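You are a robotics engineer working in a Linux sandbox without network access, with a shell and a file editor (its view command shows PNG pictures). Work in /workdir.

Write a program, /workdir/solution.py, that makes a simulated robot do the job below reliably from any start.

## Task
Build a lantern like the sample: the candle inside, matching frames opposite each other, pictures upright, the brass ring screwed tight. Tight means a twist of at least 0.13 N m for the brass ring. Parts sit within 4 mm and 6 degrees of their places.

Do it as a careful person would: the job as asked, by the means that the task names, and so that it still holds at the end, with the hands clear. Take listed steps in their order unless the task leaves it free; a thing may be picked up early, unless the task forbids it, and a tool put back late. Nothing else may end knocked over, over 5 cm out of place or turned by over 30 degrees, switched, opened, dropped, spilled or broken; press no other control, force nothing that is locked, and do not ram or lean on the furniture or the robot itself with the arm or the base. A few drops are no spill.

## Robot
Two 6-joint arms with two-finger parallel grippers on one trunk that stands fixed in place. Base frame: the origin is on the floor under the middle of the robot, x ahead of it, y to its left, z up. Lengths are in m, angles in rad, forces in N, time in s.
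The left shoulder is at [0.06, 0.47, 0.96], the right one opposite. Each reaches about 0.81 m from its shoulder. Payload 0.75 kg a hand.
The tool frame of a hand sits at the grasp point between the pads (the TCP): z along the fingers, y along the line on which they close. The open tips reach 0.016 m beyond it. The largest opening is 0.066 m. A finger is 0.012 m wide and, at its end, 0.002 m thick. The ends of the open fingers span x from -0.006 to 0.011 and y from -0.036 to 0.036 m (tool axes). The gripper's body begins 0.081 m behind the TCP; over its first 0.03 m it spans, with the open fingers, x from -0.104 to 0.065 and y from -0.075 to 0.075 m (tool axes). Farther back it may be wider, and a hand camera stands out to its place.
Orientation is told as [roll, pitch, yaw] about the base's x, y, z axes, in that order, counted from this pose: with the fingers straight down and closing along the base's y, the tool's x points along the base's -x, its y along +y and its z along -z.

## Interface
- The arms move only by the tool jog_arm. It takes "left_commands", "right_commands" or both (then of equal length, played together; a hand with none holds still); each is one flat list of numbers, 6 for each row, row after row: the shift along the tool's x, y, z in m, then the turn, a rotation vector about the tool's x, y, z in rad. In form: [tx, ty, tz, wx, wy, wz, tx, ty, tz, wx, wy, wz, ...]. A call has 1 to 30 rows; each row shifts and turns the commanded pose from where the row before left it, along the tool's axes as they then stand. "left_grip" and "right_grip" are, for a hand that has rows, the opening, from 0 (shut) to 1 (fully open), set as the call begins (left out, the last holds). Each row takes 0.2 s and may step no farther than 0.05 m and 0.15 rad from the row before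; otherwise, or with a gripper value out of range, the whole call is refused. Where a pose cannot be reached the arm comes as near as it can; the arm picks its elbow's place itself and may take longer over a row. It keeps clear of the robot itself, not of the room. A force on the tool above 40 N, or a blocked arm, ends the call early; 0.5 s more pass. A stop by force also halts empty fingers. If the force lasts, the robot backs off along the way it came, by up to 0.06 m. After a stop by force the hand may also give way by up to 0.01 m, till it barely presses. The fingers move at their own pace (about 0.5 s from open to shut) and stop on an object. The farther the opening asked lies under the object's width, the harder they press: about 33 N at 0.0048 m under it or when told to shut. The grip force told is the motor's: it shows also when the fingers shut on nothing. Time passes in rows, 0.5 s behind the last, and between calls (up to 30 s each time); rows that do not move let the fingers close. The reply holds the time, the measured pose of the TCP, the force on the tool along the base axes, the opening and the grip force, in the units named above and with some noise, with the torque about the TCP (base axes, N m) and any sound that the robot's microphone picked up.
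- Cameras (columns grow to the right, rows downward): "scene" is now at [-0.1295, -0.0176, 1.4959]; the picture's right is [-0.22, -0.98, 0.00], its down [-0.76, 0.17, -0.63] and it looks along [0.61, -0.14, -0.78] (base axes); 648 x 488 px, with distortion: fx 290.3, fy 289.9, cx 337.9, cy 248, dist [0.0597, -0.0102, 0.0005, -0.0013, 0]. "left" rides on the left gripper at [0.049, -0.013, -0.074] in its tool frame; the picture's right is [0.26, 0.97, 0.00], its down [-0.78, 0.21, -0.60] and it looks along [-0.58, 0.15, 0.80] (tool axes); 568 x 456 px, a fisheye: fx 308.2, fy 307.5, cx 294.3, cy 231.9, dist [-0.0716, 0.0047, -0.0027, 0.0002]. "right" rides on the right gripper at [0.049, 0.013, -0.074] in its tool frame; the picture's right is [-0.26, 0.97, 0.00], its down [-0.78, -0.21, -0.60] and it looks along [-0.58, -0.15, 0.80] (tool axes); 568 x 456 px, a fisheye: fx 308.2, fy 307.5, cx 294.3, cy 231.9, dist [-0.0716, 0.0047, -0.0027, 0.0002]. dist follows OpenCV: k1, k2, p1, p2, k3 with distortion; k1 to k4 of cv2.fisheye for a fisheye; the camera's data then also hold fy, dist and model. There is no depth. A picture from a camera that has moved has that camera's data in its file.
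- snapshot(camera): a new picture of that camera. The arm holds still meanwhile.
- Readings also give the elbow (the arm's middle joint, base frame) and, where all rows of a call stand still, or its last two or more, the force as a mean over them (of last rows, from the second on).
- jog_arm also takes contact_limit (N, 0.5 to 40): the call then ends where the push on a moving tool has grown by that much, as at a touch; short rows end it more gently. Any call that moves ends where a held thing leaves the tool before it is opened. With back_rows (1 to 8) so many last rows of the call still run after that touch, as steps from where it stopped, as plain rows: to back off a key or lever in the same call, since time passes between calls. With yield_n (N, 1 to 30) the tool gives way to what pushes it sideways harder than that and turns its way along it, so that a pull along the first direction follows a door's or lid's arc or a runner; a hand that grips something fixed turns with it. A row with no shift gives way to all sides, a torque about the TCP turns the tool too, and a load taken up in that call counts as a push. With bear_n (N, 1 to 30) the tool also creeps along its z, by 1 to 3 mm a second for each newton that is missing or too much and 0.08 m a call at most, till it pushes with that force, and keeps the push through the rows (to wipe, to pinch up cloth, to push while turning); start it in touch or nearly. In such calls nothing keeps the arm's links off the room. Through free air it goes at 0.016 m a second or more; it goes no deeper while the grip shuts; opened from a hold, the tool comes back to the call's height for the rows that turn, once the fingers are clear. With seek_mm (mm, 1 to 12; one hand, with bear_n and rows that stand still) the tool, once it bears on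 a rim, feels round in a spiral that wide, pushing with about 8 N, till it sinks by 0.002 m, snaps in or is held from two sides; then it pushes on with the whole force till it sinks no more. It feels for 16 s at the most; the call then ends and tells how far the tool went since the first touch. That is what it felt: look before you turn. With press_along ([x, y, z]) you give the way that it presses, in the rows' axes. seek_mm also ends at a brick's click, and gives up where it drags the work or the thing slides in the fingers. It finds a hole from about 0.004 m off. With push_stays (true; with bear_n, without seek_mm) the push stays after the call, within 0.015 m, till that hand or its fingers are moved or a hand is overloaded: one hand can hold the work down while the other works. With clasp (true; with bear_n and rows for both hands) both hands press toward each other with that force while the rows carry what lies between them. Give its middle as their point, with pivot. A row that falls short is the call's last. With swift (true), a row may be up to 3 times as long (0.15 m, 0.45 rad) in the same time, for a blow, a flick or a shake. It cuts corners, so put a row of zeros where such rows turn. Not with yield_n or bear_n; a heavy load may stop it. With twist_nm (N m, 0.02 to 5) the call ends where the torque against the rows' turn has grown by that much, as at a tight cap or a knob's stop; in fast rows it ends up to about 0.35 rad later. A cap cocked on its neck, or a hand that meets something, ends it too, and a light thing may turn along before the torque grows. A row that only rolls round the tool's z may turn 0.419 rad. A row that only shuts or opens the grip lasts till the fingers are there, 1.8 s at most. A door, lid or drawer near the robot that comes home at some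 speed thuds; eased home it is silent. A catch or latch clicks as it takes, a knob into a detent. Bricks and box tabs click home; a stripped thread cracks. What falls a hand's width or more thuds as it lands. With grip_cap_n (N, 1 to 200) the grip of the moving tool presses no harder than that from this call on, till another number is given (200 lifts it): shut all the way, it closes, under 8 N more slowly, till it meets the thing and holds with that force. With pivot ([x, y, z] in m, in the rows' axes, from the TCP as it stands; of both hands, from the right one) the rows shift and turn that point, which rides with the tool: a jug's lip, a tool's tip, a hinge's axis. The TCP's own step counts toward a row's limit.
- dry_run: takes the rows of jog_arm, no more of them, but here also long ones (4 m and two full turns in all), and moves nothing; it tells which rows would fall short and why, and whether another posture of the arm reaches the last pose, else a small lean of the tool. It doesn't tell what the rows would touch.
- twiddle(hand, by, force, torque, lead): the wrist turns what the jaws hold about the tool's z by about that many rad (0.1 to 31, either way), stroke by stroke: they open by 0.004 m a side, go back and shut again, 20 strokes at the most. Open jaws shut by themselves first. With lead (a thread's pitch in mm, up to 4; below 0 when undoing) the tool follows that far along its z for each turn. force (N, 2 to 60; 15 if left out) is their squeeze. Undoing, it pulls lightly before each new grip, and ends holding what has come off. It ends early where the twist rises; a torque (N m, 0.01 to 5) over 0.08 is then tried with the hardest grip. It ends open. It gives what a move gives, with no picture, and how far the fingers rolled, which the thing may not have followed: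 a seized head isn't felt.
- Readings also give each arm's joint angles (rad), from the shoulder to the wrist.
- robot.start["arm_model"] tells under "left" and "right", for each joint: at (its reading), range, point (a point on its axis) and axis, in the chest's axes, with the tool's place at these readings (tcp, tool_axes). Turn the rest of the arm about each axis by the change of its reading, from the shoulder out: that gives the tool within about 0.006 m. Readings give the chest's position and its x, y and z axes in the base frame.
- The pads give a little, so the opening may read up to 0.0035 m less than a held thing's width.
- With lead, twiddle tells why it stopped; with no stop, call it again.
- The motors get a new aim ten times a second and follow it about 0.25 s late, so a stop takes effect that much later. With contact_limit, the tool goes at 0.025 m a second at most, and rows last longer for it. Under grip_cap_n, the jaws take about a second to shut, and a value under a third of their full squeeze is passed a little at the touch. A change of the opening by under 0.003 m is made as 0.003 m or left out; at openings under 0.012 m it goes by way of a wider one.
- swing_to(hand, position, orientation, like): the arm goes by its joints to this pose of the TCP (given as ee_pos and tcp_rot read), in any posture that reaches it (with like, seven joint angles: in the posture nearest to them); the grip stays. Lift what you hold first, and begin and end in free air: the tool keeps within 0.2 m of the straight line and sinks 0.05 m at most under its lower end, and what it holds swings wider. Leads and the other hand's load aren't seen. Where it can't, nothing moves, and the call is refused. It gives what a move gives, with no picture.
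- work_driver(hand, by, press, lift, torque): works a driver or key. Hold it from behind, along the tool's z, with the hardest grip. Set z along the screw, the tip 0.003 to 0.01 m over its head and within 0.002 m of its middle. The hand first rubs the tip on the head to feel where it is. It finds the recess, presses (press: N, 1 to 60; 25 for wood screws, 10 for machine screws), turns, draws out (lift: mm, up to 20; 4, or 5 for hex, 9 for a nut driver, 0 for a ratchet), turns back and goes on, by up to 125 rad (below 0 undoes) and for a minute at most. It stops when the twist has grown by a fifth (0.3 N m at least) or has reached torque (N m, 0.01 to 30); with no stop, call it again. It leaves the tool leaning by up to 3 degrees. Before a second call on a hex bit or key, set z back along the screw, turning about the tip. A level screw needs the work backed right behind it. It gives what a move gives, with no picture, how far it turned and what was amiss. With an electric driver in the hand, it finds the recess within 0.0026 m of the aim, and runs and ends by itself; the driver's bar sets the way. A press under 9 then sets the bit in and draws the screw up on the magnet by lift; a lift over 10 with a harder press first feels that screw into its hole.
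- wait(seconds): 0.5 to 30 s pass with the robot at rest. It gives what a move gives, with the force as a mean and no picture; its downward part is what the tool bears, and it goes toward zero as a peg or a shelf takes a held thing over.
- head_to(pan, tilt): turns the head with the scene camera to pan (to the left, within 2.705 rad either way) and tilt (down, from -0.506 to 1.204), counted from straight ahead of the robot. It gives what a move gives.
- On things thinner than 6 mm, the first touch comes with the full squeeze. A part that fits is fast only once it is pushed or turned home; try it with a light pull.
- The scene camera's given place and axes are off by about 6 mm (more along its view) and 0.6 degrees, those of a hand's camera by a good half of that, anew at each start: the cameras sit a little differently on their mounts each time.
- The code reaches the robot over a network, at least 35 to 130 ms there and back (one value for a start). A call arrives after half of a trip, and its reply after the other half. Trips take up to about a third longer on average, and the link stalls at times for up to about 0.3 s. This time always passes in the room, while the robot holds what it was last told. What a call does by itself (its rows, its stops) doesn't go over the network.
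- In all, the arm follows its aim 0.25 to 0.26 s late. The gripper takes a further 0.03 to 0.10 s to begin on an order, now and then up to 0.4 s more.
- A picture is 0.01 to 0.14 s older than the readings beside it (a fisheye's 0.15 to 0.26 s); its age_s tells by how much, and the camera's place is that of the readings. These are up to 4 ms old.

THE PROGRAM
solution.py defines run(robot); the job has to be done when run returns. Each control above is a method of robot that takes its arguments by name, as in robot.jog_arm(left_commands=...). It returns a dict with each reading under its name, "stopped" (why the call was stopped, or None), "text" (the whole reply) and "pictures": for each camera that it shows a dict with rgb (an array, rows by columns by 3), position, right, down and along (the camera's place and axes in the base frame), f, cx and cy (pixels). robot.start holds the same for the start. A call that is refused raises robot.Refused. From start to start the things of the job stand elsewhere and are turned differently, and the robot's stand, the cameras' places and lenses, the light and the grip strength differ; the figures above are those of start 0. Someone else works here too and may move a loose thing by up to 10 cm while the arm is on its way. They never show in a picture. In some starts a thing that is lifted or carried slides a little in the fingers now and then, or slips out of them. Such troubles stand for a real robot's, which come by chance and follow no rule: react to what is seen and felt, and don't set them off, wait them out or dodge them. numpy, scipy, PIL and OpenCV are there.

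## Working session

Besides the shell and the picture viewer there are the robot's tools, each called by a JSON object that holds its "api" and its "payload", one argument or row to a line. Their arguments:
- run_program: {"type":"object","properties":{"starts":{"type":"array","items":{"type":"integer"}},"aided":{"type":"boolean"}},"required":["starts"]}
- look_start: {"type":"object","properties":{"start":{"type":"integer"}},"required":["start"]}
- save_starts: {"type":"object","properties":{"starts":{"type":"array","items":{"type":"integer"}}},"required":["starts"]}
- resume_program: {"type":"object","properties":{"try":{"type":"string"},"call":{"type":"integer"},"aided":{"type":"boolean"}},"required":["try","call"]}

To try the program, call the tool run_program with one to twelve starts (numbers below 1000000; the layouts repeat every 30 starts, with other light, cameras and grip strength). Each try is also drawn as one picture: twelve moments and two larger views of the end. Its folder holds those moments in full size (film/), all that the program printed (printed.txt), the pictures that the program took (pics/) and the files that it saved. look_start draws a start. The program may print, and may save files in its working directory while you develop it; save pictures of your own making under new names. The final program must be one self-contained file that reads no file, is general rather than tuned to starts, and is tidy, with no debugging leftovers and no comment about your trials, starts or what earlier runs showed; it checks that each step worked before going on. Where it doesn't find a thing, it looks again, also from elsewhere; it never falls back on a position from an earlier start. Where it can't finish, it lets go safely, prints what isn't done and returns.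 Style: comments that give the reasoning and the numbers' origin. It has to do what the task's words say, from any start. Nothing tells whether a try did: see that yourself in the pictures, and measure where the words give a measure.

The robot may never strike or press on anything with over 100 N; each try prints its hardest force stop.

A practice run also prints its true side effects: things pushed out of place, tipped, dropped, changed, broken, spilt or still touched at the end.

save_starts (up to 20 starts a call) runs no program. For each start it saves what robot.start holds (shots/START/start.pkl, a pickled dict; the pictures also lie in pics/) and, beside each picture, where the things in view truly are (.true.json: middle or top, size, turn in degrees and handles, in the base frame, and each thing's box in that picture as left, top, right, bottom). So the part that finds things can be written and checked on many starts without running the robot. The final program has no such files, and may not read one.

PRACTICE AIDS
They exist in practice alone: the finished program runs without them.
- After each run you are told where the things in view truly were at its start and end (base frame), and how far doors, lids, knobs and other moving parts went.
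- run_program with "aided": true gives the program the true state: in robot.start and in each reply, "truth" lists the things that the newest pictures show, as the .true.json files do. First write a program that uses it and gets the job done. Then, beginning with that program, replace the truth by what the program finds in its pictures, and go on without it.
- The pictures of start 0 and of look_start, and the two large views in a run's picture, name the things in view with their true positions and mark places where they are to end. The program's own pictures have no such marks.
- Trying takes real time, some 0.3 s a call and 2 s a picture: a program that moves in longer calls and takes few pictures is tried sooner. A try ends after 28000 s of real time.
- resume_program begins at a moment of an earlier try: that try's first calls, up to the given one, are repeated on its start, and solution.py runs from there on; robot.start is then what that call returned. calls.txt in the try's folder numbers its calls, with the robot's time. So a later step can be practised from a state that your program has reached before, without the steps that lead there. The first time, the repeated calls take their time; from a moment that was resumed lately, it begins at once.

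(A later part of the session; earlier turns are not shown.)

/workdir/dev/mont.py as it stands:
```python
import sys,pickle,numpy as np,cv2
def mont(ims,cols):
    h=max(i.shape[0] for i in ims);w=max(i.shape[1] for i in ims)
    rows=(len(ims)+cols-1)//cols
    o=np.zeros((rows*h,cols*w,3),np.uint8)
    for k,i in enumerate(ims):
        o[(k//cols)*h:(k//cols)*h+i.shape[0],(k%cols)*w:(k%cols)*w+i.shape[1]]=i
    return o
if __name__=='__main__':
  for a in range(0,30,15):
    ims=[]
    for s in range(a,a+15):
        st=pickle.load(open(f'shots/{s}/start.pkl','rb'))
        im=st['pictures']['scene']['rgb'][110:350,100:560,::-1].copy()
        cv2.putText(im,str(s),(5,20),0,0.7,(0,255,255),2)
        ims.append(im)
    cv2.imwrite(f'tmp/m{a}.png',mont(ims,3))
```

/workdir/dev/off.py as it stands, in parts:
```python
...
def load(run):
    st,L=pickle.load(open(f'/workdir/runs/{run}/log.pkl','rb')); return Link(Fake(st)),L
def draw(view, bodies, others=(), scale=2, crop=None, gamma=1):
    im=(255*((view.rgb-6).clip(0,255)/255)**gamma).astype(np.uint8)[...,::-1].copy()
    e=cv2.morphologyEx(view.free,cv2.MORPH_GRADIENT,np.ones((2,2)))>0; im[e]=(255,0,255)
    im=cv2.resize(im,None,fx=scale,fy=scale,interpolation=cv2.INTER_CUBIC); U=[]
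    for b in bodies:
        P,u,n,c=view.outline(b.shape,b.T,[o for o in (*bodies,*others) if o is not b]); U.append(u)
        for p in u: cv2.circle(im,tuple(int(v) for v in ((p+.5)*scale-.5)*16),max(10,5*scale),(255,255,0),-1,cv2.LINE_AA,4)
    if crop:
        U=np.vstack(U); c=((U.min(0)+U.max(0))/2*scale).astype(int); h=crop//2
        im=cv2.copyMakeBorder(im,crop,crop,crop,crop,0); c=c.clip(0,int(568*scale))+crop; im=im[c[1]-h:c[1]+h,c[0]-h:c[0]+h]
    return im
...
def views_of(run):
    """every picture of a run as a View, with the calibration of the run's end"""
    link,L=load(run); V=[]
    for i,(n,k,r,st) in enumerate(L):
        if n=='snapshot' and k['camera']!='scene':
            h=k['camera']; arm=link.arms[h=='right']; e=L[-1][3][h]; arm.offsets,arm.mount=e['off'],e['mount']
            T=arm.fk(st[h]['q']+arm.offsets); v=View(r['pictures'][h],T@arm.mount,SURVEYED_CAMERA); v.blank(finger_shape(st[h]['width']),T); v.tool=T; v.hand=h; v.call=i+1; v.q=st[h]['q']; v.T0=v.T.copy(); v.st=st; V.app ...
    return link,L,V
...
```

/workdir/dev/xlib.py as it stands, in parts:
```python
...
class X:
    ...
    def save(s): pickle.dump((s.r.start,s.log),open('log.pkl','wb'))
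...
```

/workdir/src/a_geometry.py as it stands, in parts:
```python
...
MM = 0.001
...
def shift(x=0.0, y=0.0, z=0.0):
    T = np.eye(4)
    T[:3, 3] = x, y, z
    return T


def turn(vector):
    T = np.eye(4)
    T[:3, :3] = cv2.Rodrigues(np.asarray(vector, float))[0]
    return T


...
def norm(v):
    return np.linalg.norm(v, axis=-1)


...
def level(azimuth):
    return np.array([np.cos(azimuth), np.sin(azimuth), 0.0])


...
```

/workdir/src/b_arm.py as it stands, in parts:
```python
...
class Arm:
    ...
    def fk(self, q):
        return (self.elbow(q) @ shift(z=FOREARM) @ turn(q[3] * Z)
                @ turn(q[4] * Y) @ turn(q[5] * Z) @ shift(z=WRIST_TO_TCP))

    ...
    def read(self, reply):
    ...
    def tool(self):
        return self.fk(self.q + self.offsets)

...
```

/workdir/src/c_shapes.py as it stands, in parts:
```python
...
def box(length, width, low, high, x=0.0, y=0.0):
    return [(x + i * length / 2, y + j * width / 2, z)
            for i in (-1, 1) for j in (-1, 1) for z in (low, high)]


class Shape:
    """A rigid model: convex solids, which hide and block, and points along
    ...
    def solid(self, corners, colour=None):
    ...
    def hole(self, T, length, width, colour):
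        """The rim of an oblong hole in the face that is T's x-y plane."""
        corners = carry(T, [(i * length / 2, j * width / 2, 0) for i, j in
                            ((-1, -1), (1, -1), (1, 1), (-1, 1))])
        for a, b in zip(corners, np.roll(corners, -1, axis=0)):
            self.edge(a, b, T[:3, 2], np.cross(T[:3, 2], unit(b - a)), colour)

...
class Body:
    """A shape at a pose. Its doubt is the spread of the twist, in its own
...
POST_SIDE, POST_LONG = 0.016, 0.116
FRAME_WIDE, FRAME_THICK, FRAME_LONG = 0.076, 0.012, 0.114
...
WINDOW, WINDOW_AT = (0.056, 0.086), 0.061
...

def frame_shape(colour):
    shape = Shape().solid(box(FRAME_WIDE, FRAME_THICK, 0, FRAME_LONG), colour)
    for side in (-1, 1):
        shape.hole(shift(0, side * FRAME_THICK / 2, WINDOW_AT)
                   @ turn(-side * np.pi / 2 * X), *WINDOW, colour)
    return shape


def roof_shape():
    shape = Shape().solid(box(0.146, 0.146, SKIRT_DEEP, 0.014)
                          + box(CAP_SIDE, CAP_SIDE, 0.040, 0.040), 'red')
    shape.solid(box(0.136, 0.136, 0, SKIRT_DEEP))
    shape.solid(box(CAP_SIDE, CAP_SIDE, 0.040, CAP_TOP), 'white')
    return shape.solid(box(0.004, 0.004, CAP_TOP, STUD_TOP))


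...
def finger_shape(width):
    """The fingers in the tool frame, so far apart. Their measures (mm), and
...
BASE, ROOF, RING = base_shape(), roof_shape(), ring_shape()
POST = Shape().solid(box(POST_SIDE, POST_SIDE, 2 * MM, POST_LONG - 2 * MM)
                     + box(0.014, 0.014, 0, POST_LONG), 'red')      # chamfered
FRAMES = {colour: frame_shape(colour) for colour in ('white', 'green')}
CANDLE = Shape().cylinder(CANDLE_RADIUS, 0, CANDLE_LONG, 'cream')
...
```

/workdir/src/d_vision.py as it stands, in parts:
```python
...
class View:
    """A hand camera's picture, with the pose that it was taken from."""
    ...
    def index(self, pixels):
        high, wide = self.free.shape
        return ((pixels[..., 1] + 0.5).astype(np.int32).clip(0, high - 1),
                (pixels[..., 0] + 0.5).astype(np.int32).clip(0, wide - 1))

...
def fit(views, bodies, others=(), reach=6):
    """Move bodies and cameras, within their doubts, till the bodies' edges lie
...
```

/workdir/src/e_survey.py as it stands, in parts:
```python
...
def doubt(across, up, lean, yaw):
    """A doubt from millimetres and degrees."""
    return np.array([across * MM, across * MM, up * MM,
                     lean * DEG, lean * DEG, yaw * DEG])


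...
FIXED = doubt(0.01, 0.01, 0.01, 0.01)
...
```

{"api": "run_program", "payload": {
  "starts": [4,9,13,20]
}}

```text
start 4: the program ran to its end; ended at 544 s after 412 calls; force stops 0; side effects: lantern pane3 is still touched; picture: runs/013_start4/film.png
truly, at the start (base frame, m): lantern base middle [0.484, -0.103, 0.763], turned -21.0 degrees; square post middle [0.37, 0.058, 0.815], turned -96.0 degrees; tree frame middle [0.38, 0.15, 0.814], turned -96.0 degrees; square post middle [0.422, 0.052, 0.815], turned -96.0 degrees; tree frame middle [0.432, 0.145, 0.814], turned -96.0 degrees; square post middle [0.473, 0.046, 0.815], turned -96.0 degrees; star frame middle [0.484, 0.139, 0.814], turned -96.0 degrees; square post middle [0.525, 0.041, 0.815], turned -96.0 degrees; star frame middle [0.535, 0.133, 0.814], turned -96.0 degrees; cream candle middle [0.473, -0.27, 0.786], turned -89.0 degrees; lantern roof middle [0.435, -0.396, 0.789], turned -89.0 degrees; brass ring middle [0.361, -0.248, 0.766], turned 144.0 degrees; slotted board middle [0.454, 0.107, 0.759], turned -96.0 degrees; lantern parts tray middle [0.434, -0.356, 0.755], turned -89.0 degrees; masking tape scrap middle [0.593, 0.171, 0.752], turned -155.0 degrees; masking tape scrap middle [0.576, -0.368, 0.751], turned 131.0 degrees
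truly, at the end (base frame, m): lantern base middle [0.379, -0.07, 0.763], turned -1.0 degrees; square post middle [0.428, -0.121, 0.822], turned 179.0 degrees; tree frame middle [0.378, -0.12, 0.821], turned 179.0 degrees; square post middle [0.328, -0.119, 0.822], turned -90.0 degrees; tree frame middle [0.38, -0.02, 0.821], turned -1.0 degrees; square post middle [0.43, -0.021, 0.822], turned 179.0 degrees; star frame middle [0.429, -0.071, 0.821], turned -91.0 degrees; square post middle [0.33, -0.019, 0.822], turned 179.0 degrees; star frame middle [0.332, -0.069, 0.887], turned -91.0 degrees; cream candle middle [0.473, -0.27, 0.786], turned -89.0 degrees; lantern roof middle [0.435, -0.396, 0.789], turned -89.0 degrees; brass ring middle [0.361, -0.248, 0.766], turned 144.0 degrees; slotted board middle [0.454, 0.107, 0.759], turned -96.0 degrees; lantern parts tray middle [0.434, -0.356, 0.755], turned -89.0 degrees; masking tape scrap middle [0.576, -0.368, 0.751], turned 131.0 degrees; sample lantern middle [0.417, -0.586, 0.877], turned -89.0 degrees
truly, parts that move: lower right frame tab turns from 0 (shut) to 100 (open) degrees: -0 at the start, -0 to -0 on the way, -0 at the end; bottom left frame tab turns from 0 (shut) to 100 (open) degrees: 92 at the start, 92 to 92 on the way, 92 at the end; lower left frame tab turns from 0 (shut) to 100 (open) degrees: 92 at the start, 92 to 92 on the way, 92 at the end; upper left frame tab turns from 0 (shut) to 100 (open) degrees: -0 at the start, -0 to -0 on the way, -0 at the end
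TROUBLE the left hand has met something

start 9: the program ran to its end; ended at 394 s after 310 calls; force stops 0; side effects: lantern pane0 is still touched; picture: runs/013_start9/film.png
truly, at the start (base frame, m): lantern base middle [0.362, -0.048, 0.763], turned 69.0 degrees; square post middle [0.249, 0.127, 0.815], turned -91.0 degrees; tree frame middle [0.251, 0.22, 0.814], turned -91.0 degrees; square post middle [0.301, 0.125, 0.815], turned -91.0 degrees; tree frame middle [0.303, 0.218, 0.814], turned -91.0 degrees; square post middle [0.353, 0.124, 0.815], turned -91.0 degrees; star frame middle [0.355, 0.217, 0.814], turned -91.0 degrees; square post middle [0.405, 0.123, 0.815], turned -91.0 degrees; star frame middle [0.407, 0.216, 0.814], turned -91.0 degrees; cream candle middle [0.384, -0.201, 0.786], turned -92.0 degrees; lantern roof middle [0.34, -0.325, 0.789], turned -92.0 degrees; brass ring middle [0.304, -0.198, 0.78], turned -92.0 degrees; slotted board middle [0.328, 0.183, 0.759], turned -91.0 degrees; masking tape scrap middle [0.493, 0.221, 0.752], turned -155.0 degrees; lantern parts tray middle [0.341, -0.285, 0.755], turned -92.0 degrees; masking tape scrap middle [0.476, -0.318, 0.751], turned 131.0 degrees
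truly, at the end (base frame, m): lantern base middle [0.26, 0.008, 0.763], turned 90.0 degrees; square post middle [0.31, -0.043, 0.822], turned -90.0 degrees; tree frame middle [0.258, -0.042, 0.859], turned 0.0 degrees; square post middle [0.21, -0.042, 0.822], turned -90.0 degrees; tree frame middle [0.303, 0.218, 0.814], turned -91.0 degrees; square post middle [0.31, 0.058, 0.822], turned -90.0 degrees; star frame middle [0.355, 0.217, 0.814], turned -91.0 degrees; square post middle [0.21, 0.058, 0.822], turned 180.0 degrees; star frame middle [0.407, 0.216, 0.814], turned -91.0 degrees; cream candle middle [0.384, -0.201, 0.786], turned -92.0 degrees; lantern roof middle [0.34, -0.325, 0.789], turned -92.0 degrees; brass ring middle [0.304, -0.198, 0.78], turned -92.0 degrees; slotted board middle [0.328, 0.183, 0.759], turned -91.0 degrees; lantern parts tray middle [0.341, -0.285, 0.755], turned -92.0 degrees; masking tape scrap middle [0.476, -0.318, 0.751], turned 131.0 degrees; masking tape scrap middle [0.493, 0.221, 0.752], turned -155.0 degrees
truly, parts that move: bottom right frame tab turns from 0 (shut) to 100 (open) degrees: -0 at the start, -0 to -0 on the way, -0 at the end; lower right frame tab turns from 0 (shut) to 100 (open) degrees: -0 at the start, -0 to -0 on the way, -0 at the end; bottom left frame tab turns from 0 (shut) to 100 (open) degrees: 92 at the start, 92 to 92 on the way, 92 at the end
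TROUBLE does not go in

start 13: the program ran to its end; ended at 607 s after 462 calls; force stops 0; side effects: lantern pane1 is still touched; picture: runs/013_start13/film.png
truly, at the start (base frame, m): lantern base middle [0.32, -0.055, 0.763], turned 81.0 degrees; square post middle [0.257, 0.107, 0.815], turned -90.0 degrees; tree frame middle [0.258, 0.2, 0.814], turned -90.0 degrees; square post middle [0.309, 0.107, 0.815], turned -90.0 degrees; tree frame middle [0.31, 0.2, 0.814], turned -90.0 degrees; square post middle [0.361, 0.106, 0.815], turned -90.0 degrees; star frame middle [0.362, 0.199, 0.814], turned -90.0 degrees; square post middle [0.413, 0.106, 0.815], turned -90.0 degrees; star frame middle [0.414, 0.199, 0.814], turned -90.0 degrees; cream candle middle [0.355, -0.221, 0.786], turned -116.0 degrees; lantern roof middle [0.346, -0.341, 0.789], turned -93.0 degrees; brass ring middle [0.283, -0.201, 0.764], turned 135.0 degrees; slotted board middle [0.335, 0.165, 0.759], turned -90.0 degrees; masking tape scrap middle [0.493, 0.221, 0.752], turned -155.0 degrees; lantern parts tray middle [0.348, -0.301, 0.755], turned -93.0 degrees; masking tape strip middle [0.582, 0.363, 0.762], its own corners [[0.518, 0.391, 0.75], [0.645, 0.382, 0.751], [0.645, 0.382, 0.774], [0.518, 0.391, 0.773]], 17% lying open
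truly, at the end (base frame, m): lantern base middle [0.27, -0.015, 0.763], turned 89.0 degrees; square post middle [0.319, -0.065, 0.822], turned -91.0 degrees; tree frame middle [0.269, -0.065, 0.821], turned 0.0 degrees; square post middle [0.219, -0.064, 0.822], turned -90.0 degrees; tree frame middle [0.27, 0.035, 0.858], turned 0.0 degrees; square post middle [0.32, 0.035, 0.822], turned -90.0 degrees; star frame middle [0.32, -0.015, 0.821], turned -91.0 degrees; square post middle [0.221, 0.036, 0.822], turned -90.0 degrees; star frame middle [0.414, 0.199, 0.814], turned -90.0 degrees; cream candle middle [0.355, -0.221, 0.786], turned -116.0 degrees; lantern roof middle [0.346, -0.341, 0.789], turned -93.0 degrees; brass ring middle [0.283, -0.201, 0.764], turned 135.0 degrees; slotted board middle [0.335, 0.165, 0.759], turned -90.0 degrees; masking tape scrap middle [0.493, 0.221, 0.752], turned -155.0 degrees; lantern parts tray middle [0.348, -0.301, 0.755], turned -93.0 degrees; masking tape scrap middle [0.476, -0.318, 0.751], turned 131.0 degrees
truly, parts that move: bottom right frame tab turns from 0 (shut) to 100 (open) degrees: -0 at the start, -0 to -0 on the way, -0 at the end; bottom left frame tab turns from 0 (shut) to 100 (open) degrees: 92 at the start, 92 to 92 on the way, 92 at the end; lower left frame tab turns from 0 (shut) to 100 (open) degrees: 92 at the start, 92 to 92 on the way, 92 at the end
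TROUBLE does not go in

start 20: the program ran to its end; ended at 491 s after 372 calls; force stops 0; side effects: lantern pane2 is still touched; picture: runs/013_start20/film.png
truly, at the start (base frame, m): lantern base middle [0.475, -0.059, 0.763], turned -102.0 degrees; square post middle [0.412, 0.099, 0.815], turned -87.0 degrees; tree frame middle [0.407, 0.192, 0.814], turned -87.0 degrees; square post middle [0.464, 0.101, 0.815], turned -87.0 degrees; tree frame middle [0.459, 0.194, 0.814], turned -87.0 degrees; square post middle [0.516, 0.104, 0.815], turned -87.0 degrees; star frame middle [0.511, 0.197, 0.814], turned -87.0 degrees; square post middle [0.568, 0.107, 0.815], turned -87.0 degrees; star frame middle [0.563, 0.199, 0.814], turned -87.0 degrees; cream candle middle [0.525, -0.237, 0.786], turned 119.0 degrees; lantern roof middle [0.489, -0.346, 0.789], turned -94.0 degrees; brass ring middle [0.44, -0.21, 0.764], turned -99.0 degrees; slotted board middle [0.487, 0.161, 0.759], turned -87.0 degrees; lantern parts tray middle [0.492, -0.306, 0.755], turned -94.0 degrees; masking tape scrap middle [0.643, 0.221, 0.752], turned -155.0 degrees
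truly, at the end (base frame, m): lantern base middle [0.422, -0.024, 0.763], turned -90.0 degrees; square post middle [0.472, -0.074, 0.822], turned 180.0 degrees; tree frame middle [0.422, -0.074, 0.821], turned 0.0 degrees; square post middle [0.372, -0.075, 0.822], turned -180.0 degrees; tree frame middle [0.459, 0.194, 0.814], turned -87.0 degrees; square post middle [0.471, 0.026, 0.822], turned -180.0 degrees; star frame middle [0.471, -0.025, 0.857], turned -90.0 degrees; square post middle [0.371, 0.026, 0.822], turned -179.0 degrees; star frame middle [0.563, 0.199, 0.814], turned -87.0 degrees; cream candle middle [0.525, -0.237, 0.786], turned 119.0 degrees; lantern roof middle [0.489, -0.346, 0.789], turned -94.0 degrees; brass ring middle [0.44, -0.21, 0.764], turned -99.0 degrees; slotted board middle [0.487, 0.161, 0.759], turned -87.0 degrees; lantern parts tray middle [0.492, -0.306, 0.755], turned -94.0 degrees; lower left frame tab middle [0.761, -0.015, 0.768], turned to 92.0 degrees (shut 0.0, open 100.0); masking tape scrap middle [0.643, 0.221, 0.752], turned -155.0 degrees
truly, parts that move: lower right frame tab turns from 0 (shut) to 100 (open) degrees: -0 at the start, -0 to -0 on the way, -0 at the end; bottom left frame tab turns from 0 (shut) to 100 (open) degrees: 92 at the start, 92 to 92 on the way, 92 at the end; lower left frame tab turns from 0 (shut) to 100 (open) degrees: 92 at the start, 92 to 92 on the way, 92 at the end
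TROUBLE does not go in
```

```bash
cd /workdir && f(){ grep -v calib runs/013_start$1/notes.txt | awk '/=====.*frame/{p=1} p' | grep -v 'rack\|measure\|take miss\|lifted' | cut -c1-175; }; f 9 | head -34; echo; f 4 | grep -v try | head -40
```

```text
[220] ===== white frame left tilt 0 0.0
[229] width 0.0082 29.7
[236] sight 0.84 171 [  0.25  -0.03   6.75  20.44 -12.04  -1.44] 0.9 567 [ 0.17  1.4  -0.14 -2.71 -0.45 -1.25] [-1.06 11.98 -2.92 19.59  3.78  2.8 ]
[244] sight 0.75 263 [-0.5  -0.08 -3.34 -9.29  9.03 10.64] 0.84 433 [ 0.16 -0.61  0.24  2.52 -3.2  -2.03] [-0.74 12.44 -1.06 24.59  3.58  2.18]
[247] hover [-1.67  2.3   2.18  6.18  4.06 -1.52]
[248] try 0 [ -0.36  -3.28   1.43 -12.64  -0.17  -2.53]
[249] try 1 [-0.41 -0.9   1.68 -9.57 -2.26  3.64]
[250] try 2 [-0.04 -1.18  1.51 -4.4  -1.79  2.86]
[251] try 3 [ 0.07  0.98  1.65  0.17 -1.64  1.33]
[252] try 4 [ 0.03 -0.66  1.24 -0.25 -0.3   1.16]
[253] try 5 [-0.13 -1.43  1.32  0.08  1.57  0.53]
[254] try 6 [ 0.02  1.1   1.52 -1.92  0.41 -4.57]
[254] down [ 0.02  1.1   1.52 -1.92  0.41 -4.57]
[258] sight 0.77 270 [-0.34  2.36  2.51 24.28  4.42  0.58] 0.85 402 [ 0.37 -0.06  0.3   1.53 -4.74  0.11] [-0.55  9.05 -2.57 14.08  3.69  0.52]
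[258] seen [-0.54  3.57  3.81 20.84  9.5  -4.16]
[264] sight 0.83 262 [ 0.58  0.6   0.32  2.1  -0.41 -4.37] 0.88 447 [-0.26 -0.09 -0.15 -4.7   4.84  0.61] [-0.43 12.49 -1.38 23.48  3.41 -0.07]
[267] hover [ 0.24 -0.72  4.03 -2.23 -0.69 -1.66]
[268] try 0 [-0.29 -0.5  -2.76 -4.54 -1.51 -1.93]
[269] down [  0.79  -4.33  -7.83 -16.4   -6.77  -2.67]
[273] sight 0.8 236 [-0.95  3.95 -2.24 25.87 22.81 -3.56] 0.86 361 [ 0.46  0.12 -0.71 14.49 -0.14 -0.92] [-2.76 10.32 -0.61 21.91  5.3   7.26]
[273] seen [-0.54 -0.3  -8.7  -4.98 16.08 -5.52]
[279] sight 0.82 251 [-0.28 -0.61 -1.48 -4.94 -7.11  0.48] 0.85 405 [-0.39  0.13  0.29 -2.52  0.21  1.23] [-1.49  8.01 -2.12 14.23  3.2   4.96]
[282] hover [ 1.13 -1.43  5.92 -5.33 -1.87 -0.85]
[283] try 0 [-0.19 -0.75 -1.69 -4.2   0.27 -1.28]
[284] try 1 [ 0.01 -0.06 -3.11 -0.81 -3.5  -0.3 ]
[285] down [ 0.21 -1.36 -9.44 -3.39 -4.36 -0.65]
[289] sight 0.78 230 [-0.37  1.1   1.45  4.99 10.62  0.44] 0.85 376 [-0.03  0.    0.01 -0.6  -2.19 -1.92] [-2.21 11.97  0.23 25.43  4.8   4.34]
[289] seen [ 0.   -0.28 -8.03  2.2   8.45  1.7 ]
[295] sight 0.8 248 [-0.61 -0.16 -0.87 -3.81 -2.16  5.16] 0.84 420 [-0.21 -0.38  0.27 -5.44  1.12  0.94] [-0.33 10.39 -1.66 19.62  2.2  -0.35]
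[298] hover [-0.53  1.18  3.3   5.63 -0.18 -0.51]
[299] try 0 [  1.04  -5.09   2.24 -18.28  -5.34   0.99]
[300] try 1 [ 0.63  0.52  2.37 -3.09 -4.68  0.19]
[301] try 2 [ 0.14 -0.51  2.25 -3.57 -1.76  0.94]
[302] try 3 [-0.33  0.68  2.45  1.32  2.45  0.63]

[221] ===== white frame right tilt 35 -0.02
[230] width 0.0097 33.2
[237] sight 0.81 209 [-0.54  0.18 -0.57  1.64  6.86 -3.  ] 0.82 514 [ 0.3  -1.62 -1.32 -3.57  3.74 -5.32] [ 0.51  0.73  1.67  1.1  -2.4  -1.73]
[245] sight 0.82 203 [ -0.28  -0.44   0.1   -9.28 -14.45  10.26] 0.78 552 [-0.62  0.34  1.3  -0.62 -5.46  0.11] [-1.32  2.66  0.37  3.05  0.21  2.98]
[248] hover [-0.13 -0.    1.68 -0.87  2.68 -1.12]
[250] down [  0.44   1.89 -10.8    3.81  -3.73   4.03]
[254] sight 0.71 183 [ -2.04   0.12   0.52  -6.91  13.74 -12.25] 0.74 531 [-0.32 -0.2   0.45 -3.   -1.24 -1.2 ] [-0.64  1.77 -0.71 -1.47 -3.03  0.42]
[254] seen [ -1.21   2.16 -10.88  -0.12  11.27  -6.98]
[260] sight 0.81 220 [  1.75  -2.52  -1.18 -14.52 -17.81   3.55] 0.77 557 [ 0.32  0.41 -0.51  3.03  1.06  3.07] [-1.65  2.75  0.16  3.87  1.99  2.36]
[263] hover [-0.29 -0.04  4.07  1.77  2.11 -0.81]
[265] down [  1.44   0.53 -10.68   5.02  -2.06   3.87]
[269] sight 0.86 155 [-1.59 -0.79  0.23 -7.25 12.21 -6.82] 0.76 541 [ 0.12 -0.61  0.09 -2.53 -0.64 -1.71] [-0.15  1.81 -0.18 -0.09 -2.56 -1.26]
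[269] seen [ -0.17   0.3  -10.68   0.27  10.8   -1.2 ]
[275] sight 0.91 203 [  0.95  -2.17   0.33 -23.9  -10.21   3.29] 0.76 555 [-0.01  0.55  0.11  2.36  0.24 -1.2 ] [ 0.42  1.63 -0.15  0.27 -4.34  1.07]
[275] final [  1.02  -2.69   0.35 -26.25 -10.46   4.5 ]
[275] ===== green frame left tilt 30 -0.02
[284] width 0.0092 32.7
[291] sight 0.88 209 [ 0.86  0.58 -0.24  4.6  -5.26  1.49] 0.83 269 [-1.6  -0.45 -0.55 10.02  9.65 -7.7 ] [  2.08  -2.83  -1.34  -4.55 -10.67   9.78]
[299] sight 0.68 110 [-2.43 -0.2   0.19  5.87 22.41 -7.39] 0.87 334 [ 1.41  0.92  1.75  0.58 -2.21 10.26] [-0.86 -0.48  0.23 -4.95  3.33  8.69]
[302] hover [ 0.32  0.4   4.2  -1.22 -1.43  4.46]
[306] down [  0.89  -0.75 -11.14   0.7   -2.87  -2.95]
[310] sight 0.5 76 [  3.91  -2.36   3.21  -0.17 -31.31   0.04] 0.87 332 [-0.13 -0.01  0.16 -3.74 -2.51  0.95] [ 2.37  3.13 -1.6  -1.6  -2.95 -7.74]
[310] seen [  4.88  -2.96  -8.21  -2.05 -30.44  -3.83]
[316] sight 0.55 124 [-3.07  2.12 -0.98 16.08 17.91 19.57] 0.87 344 [-0.03  0.61  0.16  5.37  1.61 -0.93] [ 1.91  2.43 -1.25 -2.75 -2.02 -1.16]
[319] hover [ 0.34  0.61  2.61 -2.76 -0.75  8.2 ]
[326] down [-0.76 -0.85  1.34  0.99  1.43 -4.21]
[330] sight 0.76 58 [-1.04  0.54 -0.51 -7.07 -8.04 -4.71] 0.87 339 [-0.26 -0.33 -0.18 -4.42  0.89  1.12] [ 0.71  1.2   0.37 -0.65 -0.14  4.56]
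[330] seen [ -1.96  -0.07   1.07  -5.23  -2.16 -10.03]
[336] sight 0.72 93 [ -2.11  -0.23  -1.56  -6.88  18.88 -10.58] 0.86 344 [-0.07 -0.42 -0.26 -2.69  0.28  0.51] [0.15 0.4  1.13 0.75 0.92 6.2 ]
[339] hover [-1.86  0.31  0.07  1.34  7.51 -2.28]
[344] down [ -1.29   1.28 -11.24  -1.3    3.77   3.58]
[348] sight 0.72 54 [  2.25  -0.85   1.38  -3.81 -30.16  -3.81] 0.87 362 [-0.12 -0.34 -0.65 -3.47  1.81  1.15] [ 1.21  1.55  0.16  1.48 -1.93 -0.03]
[348] seen [  0.74   0.53  -9.14  -3.27 -22.92  -1.37]
[354] sight 0.76 122 [ 0.86 -1.08  0.8   0.48  8.8  22.99] 0.85 357 [-0.27  0.19  0.6   3.15 -3.62 -1.94] [ 0.79 -0.73 -0.08 -5.31  0.13  4.98]
[354] final [ 0.91 -0.76  0.03 -3.18  5.7  24.91]
[354] ===== white frame left tilt 15 0.0
[363] width 0.0084 33.4
[370] sight 0.78 191 [  1.19   0.86   0.66   7.16 -25.74   6.74] 0.85 452 [ 1.14 -0.98 -2.29 -3.88 -7.15  0.22] [ 2.06 -2.    0.45 -3.56 -6.07 -4.26]
[378] sight 0.75 246 [  0.04  -0.05  -0.71   3.93  -1.55 -13.31] 0.79 371 [ 0.65  0.71  0.45  9.03 -3.19  3.83] [ 1.95  0.09  0.23 -0.78 -4.12 -6.56]
[381] hover [0.19 0.78 1.1  1.09 1.24 1.53]
```

```bash
cd /workdir && for s in 4 9 13 20; do echo == $s; awk '/=====.*frame/{exit} 1' runs/013_start$s/notes.txt | grep 'try\|seen\|final\|=====' | cut -c1-70 | sed 's/^\[[0-9]*\] //' | awk '{printf "%s", ($1=="=====" ? "\n" $0 : ($1=="try" ? " t" : " | " $0))}'; echo; done
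```

```text
== 4

===== post right tilt 15 0.0 t | seen [ -0.15  -0.4  -11.69  -4.58   2.68   5.75] | final [-0.2  -0.22  0.1  -0.62 -1.85  4.92]
===== post right tilt 20 0.0 t | seen [ -0.7    0.79 -10.91   8.05  12.83   0.09] | final [-0.68  0.54  1.06  3.23  7.62  1.74]
===== post left tilt 15 0.0 t t t | seen [  0.27  -0.18 -11.87  -9.12  15.9   -4.74] | final [0.18 0.08 0.67 5.05 7.26 0.5 ]
===== post left tilt 20 0.0 t | seen [ -0.7   -0.91 -11.08  -3.39   6.59   1.47] | final [-0.78 -0.6   1.47  0.48  1.61 -0.24]
== 9

===== post left tilt 0 0.0 t | seen [  0.62   0.27 -12.31  -1.63  -8.13  -0.54] | final [ 0.9   0.27  0.57 -2.32 -6.21 -2.03]
===== post left tilt 0 0.0 t | seen [ -0.59  -0.15 -11.97  -5.31   3.43  -1.11] | final [-0.44 -0.16  0.25 -5.41 -1.65  1.74]
===== post left tilt 0 0.0 t | seen [ -0.37   0.04 -11.72  -7.58  -1.14  -6.3 ] | final [-0.33  0.1   0.39  0.53  2.87 -2.35]
===== post left tilt 0 0.0 t | seen [ -0.8   -0.35 -11.96  -3.3    8.41  -2.49] | final [-0.4  -0.26  0.43 -0.68  2.77 -3.04]
== 13

===== post left tilt 10 0.0 t | seen [  0.56  -0.56 -12.4   -5.87   1.7  -10.1 ] | final [-0.1  -0.53 -0.67 -0.92  1.74  3.4 ]
===== post left tilt 0 0.0 t | seen [  0.03  -0.06 -11.92  -6.07  -4.76   3.1 ] | final [ 0.48  0.04 -0.11 -2.45 -6.93  2.74]
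===== post left tilt 0 0.0 t | seen [ -0.08  -0.13 -12.48  -7.25   5.16  -3.07] | final [ 0.04 -0.16  0.42  1.05 -1.8  -1.38]
===== post left tilt 0 0.0 t | seen [  0.22  -0.05 -14.     5.03   9.49   1.73] | final [-0.07 -0.24  0.15 -5.7   3.31 -0.71]
== 20

===== post right tilt 35 0.0 t | seen [ -0.25   0.31 -11.88  -1.82   6.78   6.51] | final [ 0.03  0.05  0.52 -5.35 -1.9  -2.02]
===== post left tilt 20 0.0 t t t t t t t | seen [-1.57  0.33  0.8  -4.55 -0.17  1.08] t | seen [ -0.22  -0.04 -11.77  -2.86  21.55   4.69] | final [-0.09 -0.08  0.81 -2.88 -4.61  0.98]
===== post left tilt 20 0.0 t | seen [ -0.16  -0.35 -11.44  -5.86  17.64   5.34] | final [-0.17 -0.23  0.44  0.5   7.04  0.33]
===== post left tilt 20 0.0 t | seen [ -1.24  -0.35 -10.93  -0.87  18.46  -5.79] | final [-0.79 -0.45  1.16 -2.39 -5.45  1.87]
```

```bash
cd /workdir && cat > tmp/v5.py <<'E'
exec(open('/workdir/dev/off.py').read())
ims=[]
for run,c,col in (('013_start9',236,'white'),('013_start9',244,'white'),('013_start4',299,'green')):
    link,L,V=views_of(run); own,side=[v for v in V if v.call in (c-2,c)]
    st=L[c][3][own.hand]; T=own.tool@st['hold']
    for v in (own,side): v.free=View(L[v.call-1][2]['pictures'][v.hand],v.T,FIXED).free
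    b=Body('f',FRAMES[col],T,doubt(5,5,1,1)); own.near=[Body('f',finger_shape(st['width']+.002),own.tool)]
    ims.append(draw(own,[b],scale=2,crop=640,gamma=.7)); side.doubt=FIXED; fit([side],[b],(),10); ims.append(draw(side,[b],scale=3.5,crop=640,gamma=.7))
cv2.imwrite('tmp/a.png',np.vstack([np.hstack(ims[0::2]),np.hstack(ims[1::2])]))
E
python3 tmp/v5.py
```

```text
Traceback (most recent call last):
  File "/workdir/tmp/v5.py", line 8, in <module>
    ims.append(draw(own,[b],scale=2,crop=640,gamma=.7)); side.doubt=FIXED; fit([side],[b],(),10); ims.append(draw(side,[b],scale=3.5,crop=640,gamma=.7))
                                                                                                             ~~~~^^^^^^^^^^^^^^^^^^^^^^^^^^^^^^^^^^^^^^
  File "<string>", line 17, in draw
cv2.error: OpenCV(4.12.0) :-1: error: (-5:Bad argument) in function 'circle'
> Overload resolution failed:
>  - Argument 'radius' is required to be an integer
>  - Argument 'radius' is required to be an integer
```

```bash
cd /workdir && sed -i 's/max(10,5\*scale)/int(max(10,5*scale))/' dev/off.py && python3 tmp/v5.py
```

```text
(no output)
```

View /workdir/tmp/a.png

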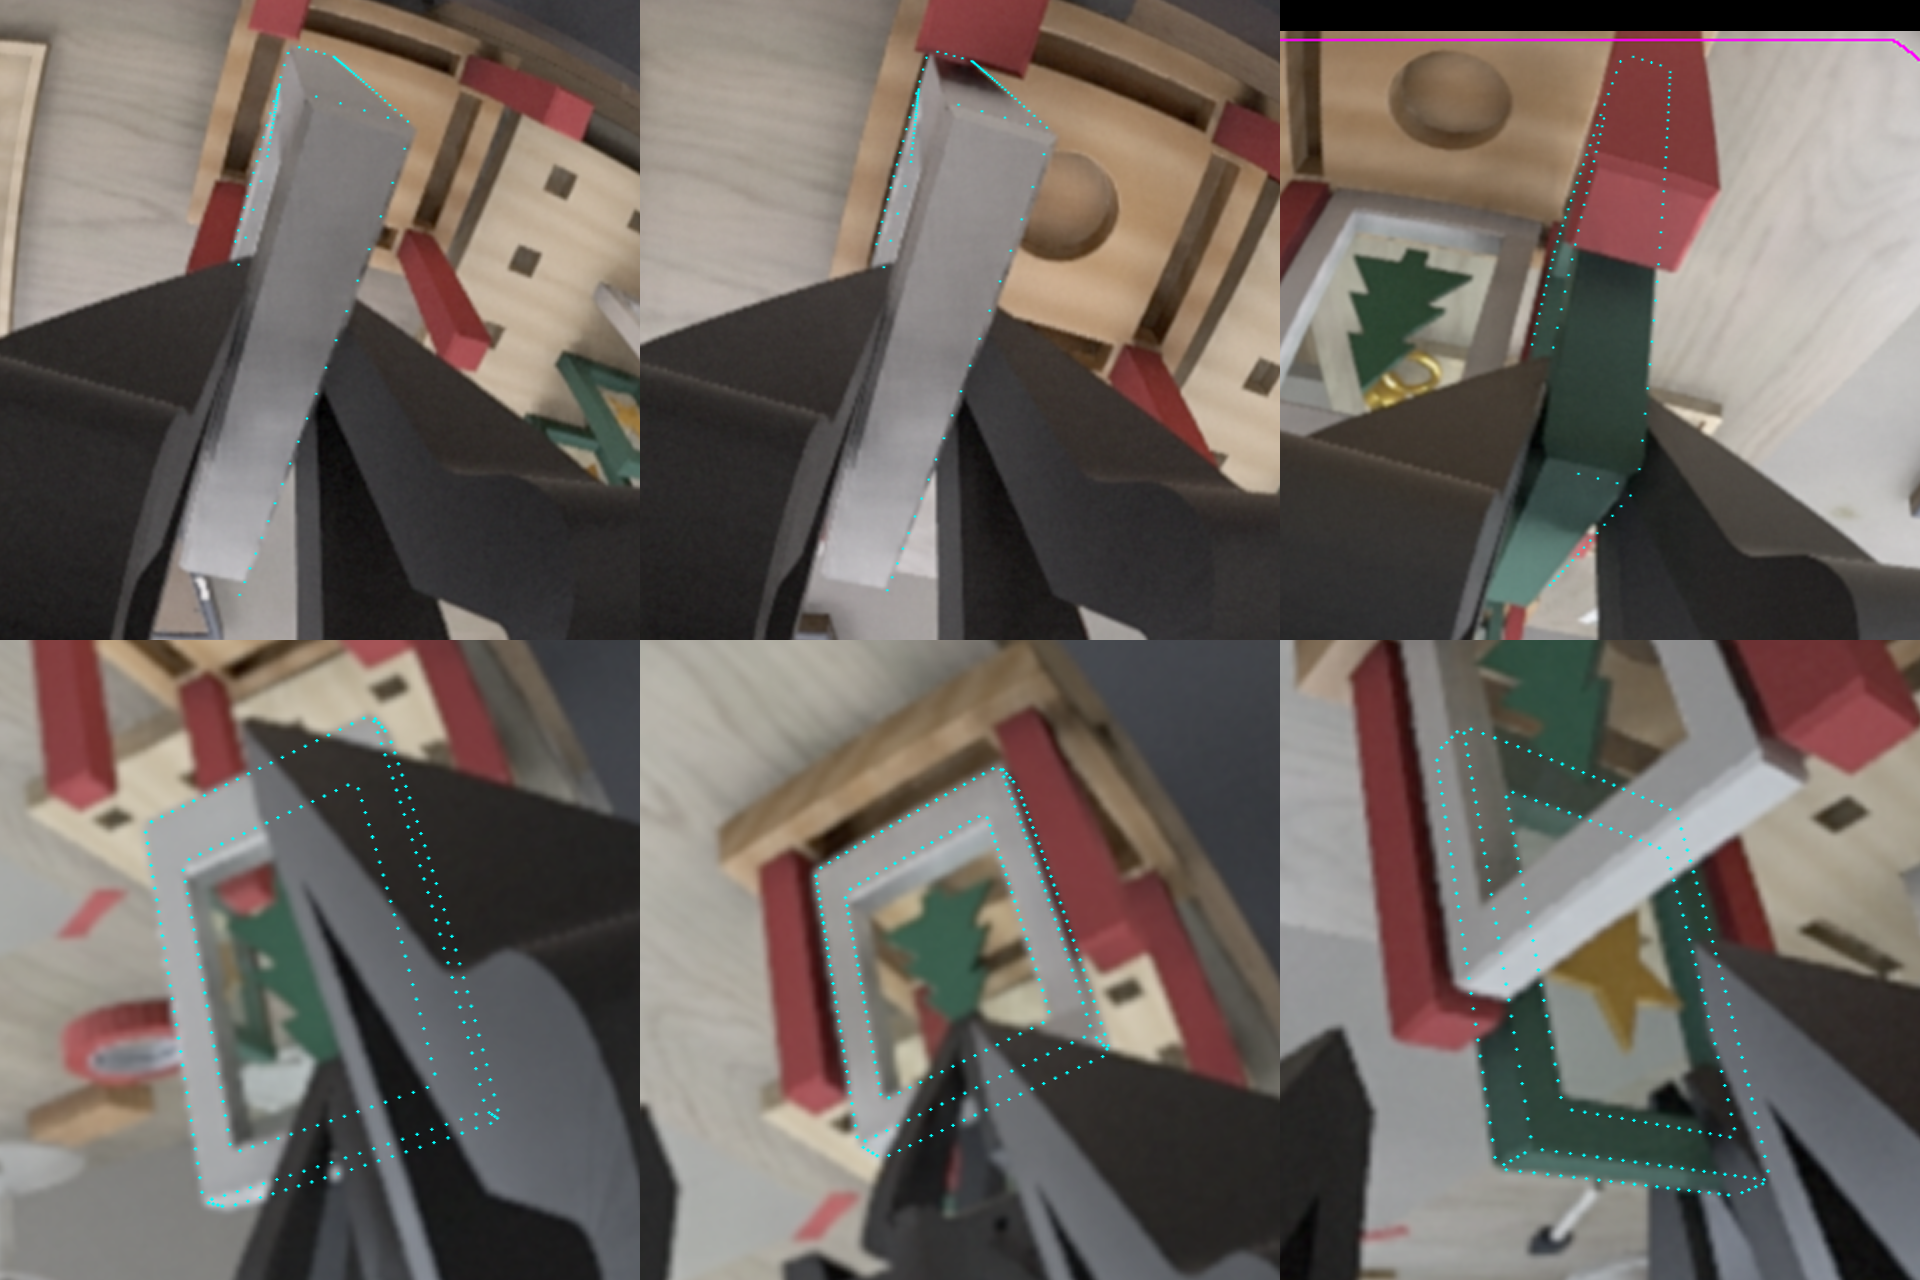

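```bash
cd /workdir && cat > tmp/v6.py <<'E'
exec(open('/workdir/dev/off.py').read())
rows=[]
for run in ('013_start4','013_start9','013_start13','013_start20'):
    link,L=load(run)
    for i in range(2,len(L)):
        n,k,r,st=L[i]
        if n!='jog_arm': continue
        for a in link.arms:
            h=a.hand
            if h+'_commands' not in k or h+'_grip' in k: continue
            s=st[h]; p=L[i-1][3][h]
            d=s['goal'][:3,3]-p['goal'][:3,3]
            foot=(s['goal']@s['hold'])[2,3]
            if d[2]<-.003 and norm(d[:2])<.004 and (s['way'][:3:1]==p['way'][:3:1])[1:].all() and (s['width']>.03 or foot>.783):
                e=s['q']-s['aim']; rad=level(s['q'][0]); T=a.fk(s['aim']); U=a.fk(s['q']); dp=(U-T)[:3,3]
                rows.append(np.r_[int(run.split('start')[1]),h=='left',i+1,s['q'][2],s['way'][[1,2,4]],e*1e3,dp@rad*1e3,dp[2]*1e3,(e[1]+e[2]+e[4])*1e3,d[2]*1e3,len(k[h+'_commands'])//6])
R=np.array(rows); np.save('tmp/R.npy',R); np.set_printoptions(precision=1,linewidth=200)
print(len(R)); 
for r in R[(R[:,0]==9)][:46]: print(' '.join(f'{x:6.1f}' for x in r[1:]))
E
python3 tmp/v6.py
```

```text
115
   0.0   65.0    1.3    1.0    1.0   -1.0   -2.4    0.1    1.2    2.4   -0.2   -4.9   -0.4   -0.4    1.1  -20.0    4.0
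   0.0   66.0    1.3    1.0    1.0   -1.0   -1.8    1.0   -2.3    0.6    0.7   -5.6    0.5    0.1   -0.5  -10.0    3.0
   1.0   79.0    1.9    1.0    1.0   -1.0    1.9   -1.1   -4.0   -3.4    9.3    2.0   -0.3    1.4    4.2  -20.0    5.0
   1.0   80.0    1.9    1.0    1.0   -1.0   -0.5    1.2   -5.6    0.1    7.9   -0.0    0.4    0.9    3.4  -10.0    4.0
   1.0  115.0    1.7    1.0    1.0   -1.0   -0.7   -7.9    6.0   -0.8    1.0   -0.9   -1.7    1.7   -0.9  -20.6    5.0
   1.0  116.0    1.7    1.0    1.0   -1.0   -1.3   -3.2    1.8    2.5    1.1    0.1   -0.6    0.8   -0.3  -20.0    5.0
   1.0  117.0    1.8    1.0    1.0   -1.0    0.3   -4.6    0.3   -1.9    3.0    0.6   -0.2    1.9   -1.3  -10.0    4.0
   1.0  126.0    1.0    1.0   -1.0   -1.0    0.2   -0.4    2.0    2.9   -0.5   -0.3   -0.3   -0.4    1.0  -10.0    4.0
   1.0  132.0    1.1    1.0    1.0   -1.0   -0.8    5.0   -1.9   -1.6    2.9    4.0   -0.4   -2.1    6.0   -6.1    3.0
   1.0  152.0    1.6    1.0    1.0   -1.0    1.6   -3.8    6.2   -2.0   -2.6    2.5   -1.2    0.0   -0.2  -20.5    5.0
   1.0  153.0    1.6    1.0    1.0   -1.0    1.7   -3.7    1.3   -0.8    3.5    2.0   -0.8    1.3    1.1  -20.0    5.0
   1.0  154.0    1.6    1.0    1.0   -1.0   -0.6    0.3   -4.9   -0.2    5.1    2.0    0.6    1.2    0.5  -10.0    4.0
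   1.0  164.0    1.4    1.0    1.0   -1.0   -1.8   -1.4    0.3   -1.1    1.2    0.6   -0.3    0.6    0.1  -11.7    3.0
   1.0  169.0    1.4    1.0    1.0   -1.0   -1.9    1.0   -0.1   -1.0    3.4   -3.5   -0.8   -0.5    4.4   -6.2    2.0
   1.0  170.0    1.4    1.0    1.0   -1.0   -1.2    3.7   -4.2    1.3    7.4    2.6   -0.5   -0.7    6.9   -5.0    3.0
   1.0  189.0    1.4    1.0    1.0   -1.0   -1.7    1.9   -3.8   -0.7    7.0    1.6   -0.4    0.1    5.2  -20.6    5.0
   1.0  190.0    1.4    1.0    1.0   -1.0    0.2    6.2  -13.6    1.0   16.9    3.0    0.3    0.7    9.5  -20.0    5.0
   1.0  191.0    1.4    1.0    1.0   -1.0   -0.7    1.5   -7.8   -0.5   13.1    3.6   -0.3    1.4    6.8  -10.0    4.0
   1.0  200.0    1.6    1.0    1.0   -1.0   -4.2    0.5   -8.2   -0.2   12.6   -1.5   -0.0    2.1    4.9  -10.0    4.0
   1.0  201.0    1.6    1.0    1.0   -1.0   -3.5   -0.3   -7.8   -0.5    9.6   -1.0    0.5    2.3    1.6  -10.4    4.0
   1.0  206.0    1.6    1.0    1.0   -1.0   -2.5    0.7   -7.2   -3.2   11.4    6.1    0.0    1.7    4.9   -6.1    3.0
   1.0  207.0    1.6    1.0    1.0   -1.0   -1.7   -0.7   -5.1   -4.2    8.4    7.3    0.1    1.7    2.6   -5.0    2.0
   1.0  227.0    2.2    1.0    1.0   -1.0   -1.2   -4.3   -5.9    3.9   10.9   -0.7    0.5    2.7    0.7  -20.0    4.0
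   1.0  228.0    2.2    1.0    1.0   -1.0   -0.7   -4.5   -3.4   -3.3    7.3    6.8    0.3    2.2   -0.6  -10.0    4.0
   1.0  240.0    1.0    1.0    1.0   -1.0   -0.2    2.9   -8.9   -2.9   14.7    5.8   -0.9    1.0    8.8  -34.6    7.0
   1.0  265.0    1.0    1.0    1.0   -1.0   -2.1    3.9   -7.7    2.6   10.7    0.2   -0.5    0.0    6.9   -7.1    3.0
   1.0  266.0    1.1    1.0    1.0   -1.0   -0.7    3.4   -3.3   -5.0    8.7    0.2   -1.1   -0.9    8.7   -5.0    3.0
   1.0  280.0    1.1    1.0    1.0    1.0   -3.0    4.1    3.9   -2.1    9.3   -1.8   -3.2   -3.6   17.3   -5.0    3.0
   1.0  281.0    1.1    1.0    1.0   -1.0   -2.2    3.7    5.5   -0.4   -2.2    0.2   -1.3   -3.7    7.0   -5.0    3.0
   1.0  296.0    1.1    1.0    1.0   -1.0   -0.2   -2.2    4.5   -2.9   -0.2    6.2   -0.9   -0.1    2.0   -5.3    3.0
   1.0  297.0    1.1    1.0    1.0   -1.0   -0.4   -5.4    9.1   -4.3   -3.8    3.3   -1.2    0.3   -0.0   -5.0    3.0
```

```bash
cd /workdir && tail -8 runs/013_start4/notes.txt | cut -c1-180; cat > tmp/v4.py <<'E'
exec(open('/workdir/dev/off.py').read())
for run,h,a,b in (('013_start4','left',403,413),):
    link,L=load(run); print(run)
    for i in range(a-1,min(b,len(L))):
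        n,k,r,st=L[i]; s=st[h]
        if n!='jog_arm' or h+'_commands' not in k: continue
        print(i+1,len(k[h+'_commands'])//6,'goal',s['goal'][:3,3]*1e3,'miss',(s['goal'][:3,3]-s['tool'][:3,3])*1e3,'q',s['q'],'q-aim',(s['q']-s['aim'])*1e3,'way',s['way'].astype(int),'trim',(s['trim']*1e3).round(0),r[h+'_ft_force'])
E
python3 tmp/v4.py
```

```text
[393] ===== green frame left tilt 15 0.0
[398] rack 0.91 119
[398] measure green frame 0.91 117 [  1.87   0.41   1.03   5.14   2.31 -11.02]
[401] take miss [ 1.4   0.94 -2.2  -2.29  2.2  -1.47]
[402] width 0.0084 34.0
[403] lifted [ 0.32 -0.28  1.23] [-0.9  0.9 -3.6]
[409] sight 0.9 189 [  0.33   0.01   0.5   -0.19 -12.74   1.7 ] 0.75 408 [-0.14  2.01 -0.24  8.76 -4.88  5.23] [-0.86 -4.35  1.65 -8.66  6.86 -0.09]
[412] TROUBLE the left hand has met something
013_start4
403 6 goal [534.42 137.37 883.21] miss [-0.32  0.28 -1.23] q [-0.52  0.81  0.91 -0.28  1.29  1.2 ] q-aim [-4.37 -2.62  7.33  7.91 -3.7  -7.2 ] way [ 1 -1 -1  1  1 -1] trim [ 3. -4.  2. -4. -7.  1.] [-0.9, 0.9, -3.6]
404 23 goal [310.67 -66.67 992.  ] miss [-0.43 -1.56  2.06] q [-1.08  0.76  0.66 -0.16  1.48  0.51] q-aim [-0.54  0.78  3.74  6.8   3.49  0.04] way [-1  1  1  1 -1  1] trim [0. 0. 0. 0. 0. 0.] [1.4, -2.3, 2.4]
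410 4 goal [311.18 -67.02 981.77] miss [0.53 0.41 2.74] q [-1.09  0.79  0.65 -0.14  1.49  0.5 ] q-aim [ -3.39  10.05 -10.94   6.89   8.68   1.65] way [-1  1 -1  1  1 -1] trim [0. 0. 0. 0. 0. 0.] [-3.1, 5.3, -1.0]
411 7 goal [329.14 -67.11 952.  ] miss [ 0.93 -0.36  5.32] q [-1.06  0.82  0.69 -0.16  1.42  0.53] q-aim [-2.73 15.45 -4.74  1.36  8.01 -0.75] way [ 1  1  1 -1 -1  1] trim [ 3. -6.  3. -7. -3. -2.] [1.2, -1.7, 1.5]
412 6 goal [329.14 -67.11 922.  ] miss [-2.35 -0.03 -8.59] q [-1.06  0.8   0.78 -0.16  1.32  0.54] q-aim [  0.07   4.27 -16.98   4.08  15.64  -6.52] way [ 1 -1  1 -1 -1  1] trim [  3. -10.   2.  -4.  -4.  -1.] [3.8, -6.5, -0.7]
```

```bash
cd /workdir && python3 - <<'E'
p='src/c_shapes.py'; s=open(p).read()
a=s.index('def frame_shape'); b=s.index('def roof_shape')
s=s[:a]+'''def chamfered(length, width, high):
    """A bar whose ends taper by 1 mm a side over their last 2 mm."""
    return (box(length, width, 2 * MM, high - 2 * MM)
            + box(length - 2 * MM, width - 2 * MM, 0, high))


def frame_shape(colour):
    """Four rails round a clear pane, whose picture hides its middle."""
    whole = Shape().solid(chamfered(FRAME_WIDE, FRAME_THICK, FRAME_LONG), colour)
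    shape = Shape()
    shape.points, shape.colours = whole.points, whole.colours
    low, high = WINDOW_AT + np.array([-0.5, 0.5]) * WINDOW[1]
    rail = (FRAME_WIDE - WINDOW[0]) / 2
    for side in (-1, 1):
        shape.hole(shift(0, side * FRAME_THICK / 2, WINDOW_AT)
                   @ turn(-side * np.pi / 2 * X), *WINDOW, colour)
        shape.solid(box(rail, FRAME_THICK, 1 * MM, FRAME_LONG - 1 * MM,
                        side * (FRAME_WIDE - rail) / 2))
    for ends in ((1 * MM, low), (high, FRAME_LONG - 1 * MM)):
        shape.solid(box(FRAME_WIDE, FRAME_THICK, *ends))
    return shape.solid(box(0.036, 1 * MM, low + 0.02, high - 0.02))


'''+s[b:]
a=s.index("POST = Shape()"); b=s.index("FRAMES =")
s=s[:a]+"POST = Shape().solid(chamfered(POST_SIDE, POST_SIDE, POST_LONG), 'red')\n"+s[b:]
open(p,'w').write(s)
E
cat > tmp/v7.py <<'E'
exec(open('/workdir/dev/off.py').read())
import re
# refit every frame sight of run 013 and report how steady the hold is between sights
def sights(run):
    link,L,V=views_of(run); out=[]; col=None; lines=open(f'runs/{run}/notes.txt').read().split('\n')
    by={v.call:v for v in V}
    for l in lines:
        m=re.match(r'\[(\d+)\] (\S+) (\S+)',l)
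        if not m: continue
        if m[2]=='=====': col=m[3]; out.append((col,[]))
        if m[2]=='sight' and col in FRAMES:
            c=int(m[1]); own,side=by[c-2],by[c]
            if own.st[own.hand]['width']<.012 and c<len(L): out[-1][1].append((own,side,L[c][3][own.hand]['hold'],L))
    return [o for o in out if o[1]]
S=[x for s in (4,9,13,20) for x in sights(f'013_start{s}')]
pickle.dump([(c,len(x)) for c,x in S],open('tmp/x.pkl','wb'))
ims=[]
for col,xs in S[:7]:
    own,side,hold,L=xs[1]
    b=Body('f',FRAMES[col],own.tool@hold,doubt(5,5,1,1)); side.doubt=FIXED
    fit([side],[b],(),8); print(col,b.support,b.seen)
    if b.seen>120: ims.append(draw(side,[b],scale=4,crop=640,gamma=.7))
ims=(ims*3)[:6]
cv2.imwrite('tmp/a.png',np.vstack([np.hstack(ims[0::2]),np.hstack(ims[1::2])]))
E
python3 tmp/v7.py
```

```text
white 0.6568385404043374 253
green 0.37366149273039717 251
white 0.5935617123741587 260Traceback (most recent call last):
  File "/workdir/tmp/v7.py", line 19, in <module>
    own,side,hold,L=xs[1]
                    ~~^^^
IndexError: list index out of range
```

```bash
cd /workdir && sed -i 's/for col,xs in S\[:7\]:/for col,xs in [x for x in S if len(x[1])>1][:8]:/; s/fit(\[side\],\[b\],(),8)/find([side],b,.012,[0]); fit([side],[b],(),4)/' tmp/v7.py && python3 tmp/v7.py
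```

```text
white 0.6515941684515967 254
green 0.3747335299027355 235
white 0.5974562267454605 260
white 0.7512929301996791 245
white 0.8100227776164032 227
green 0.28245965061520495 176
white 0.5899925056115896 234
white 0.7551102177048665 246
```

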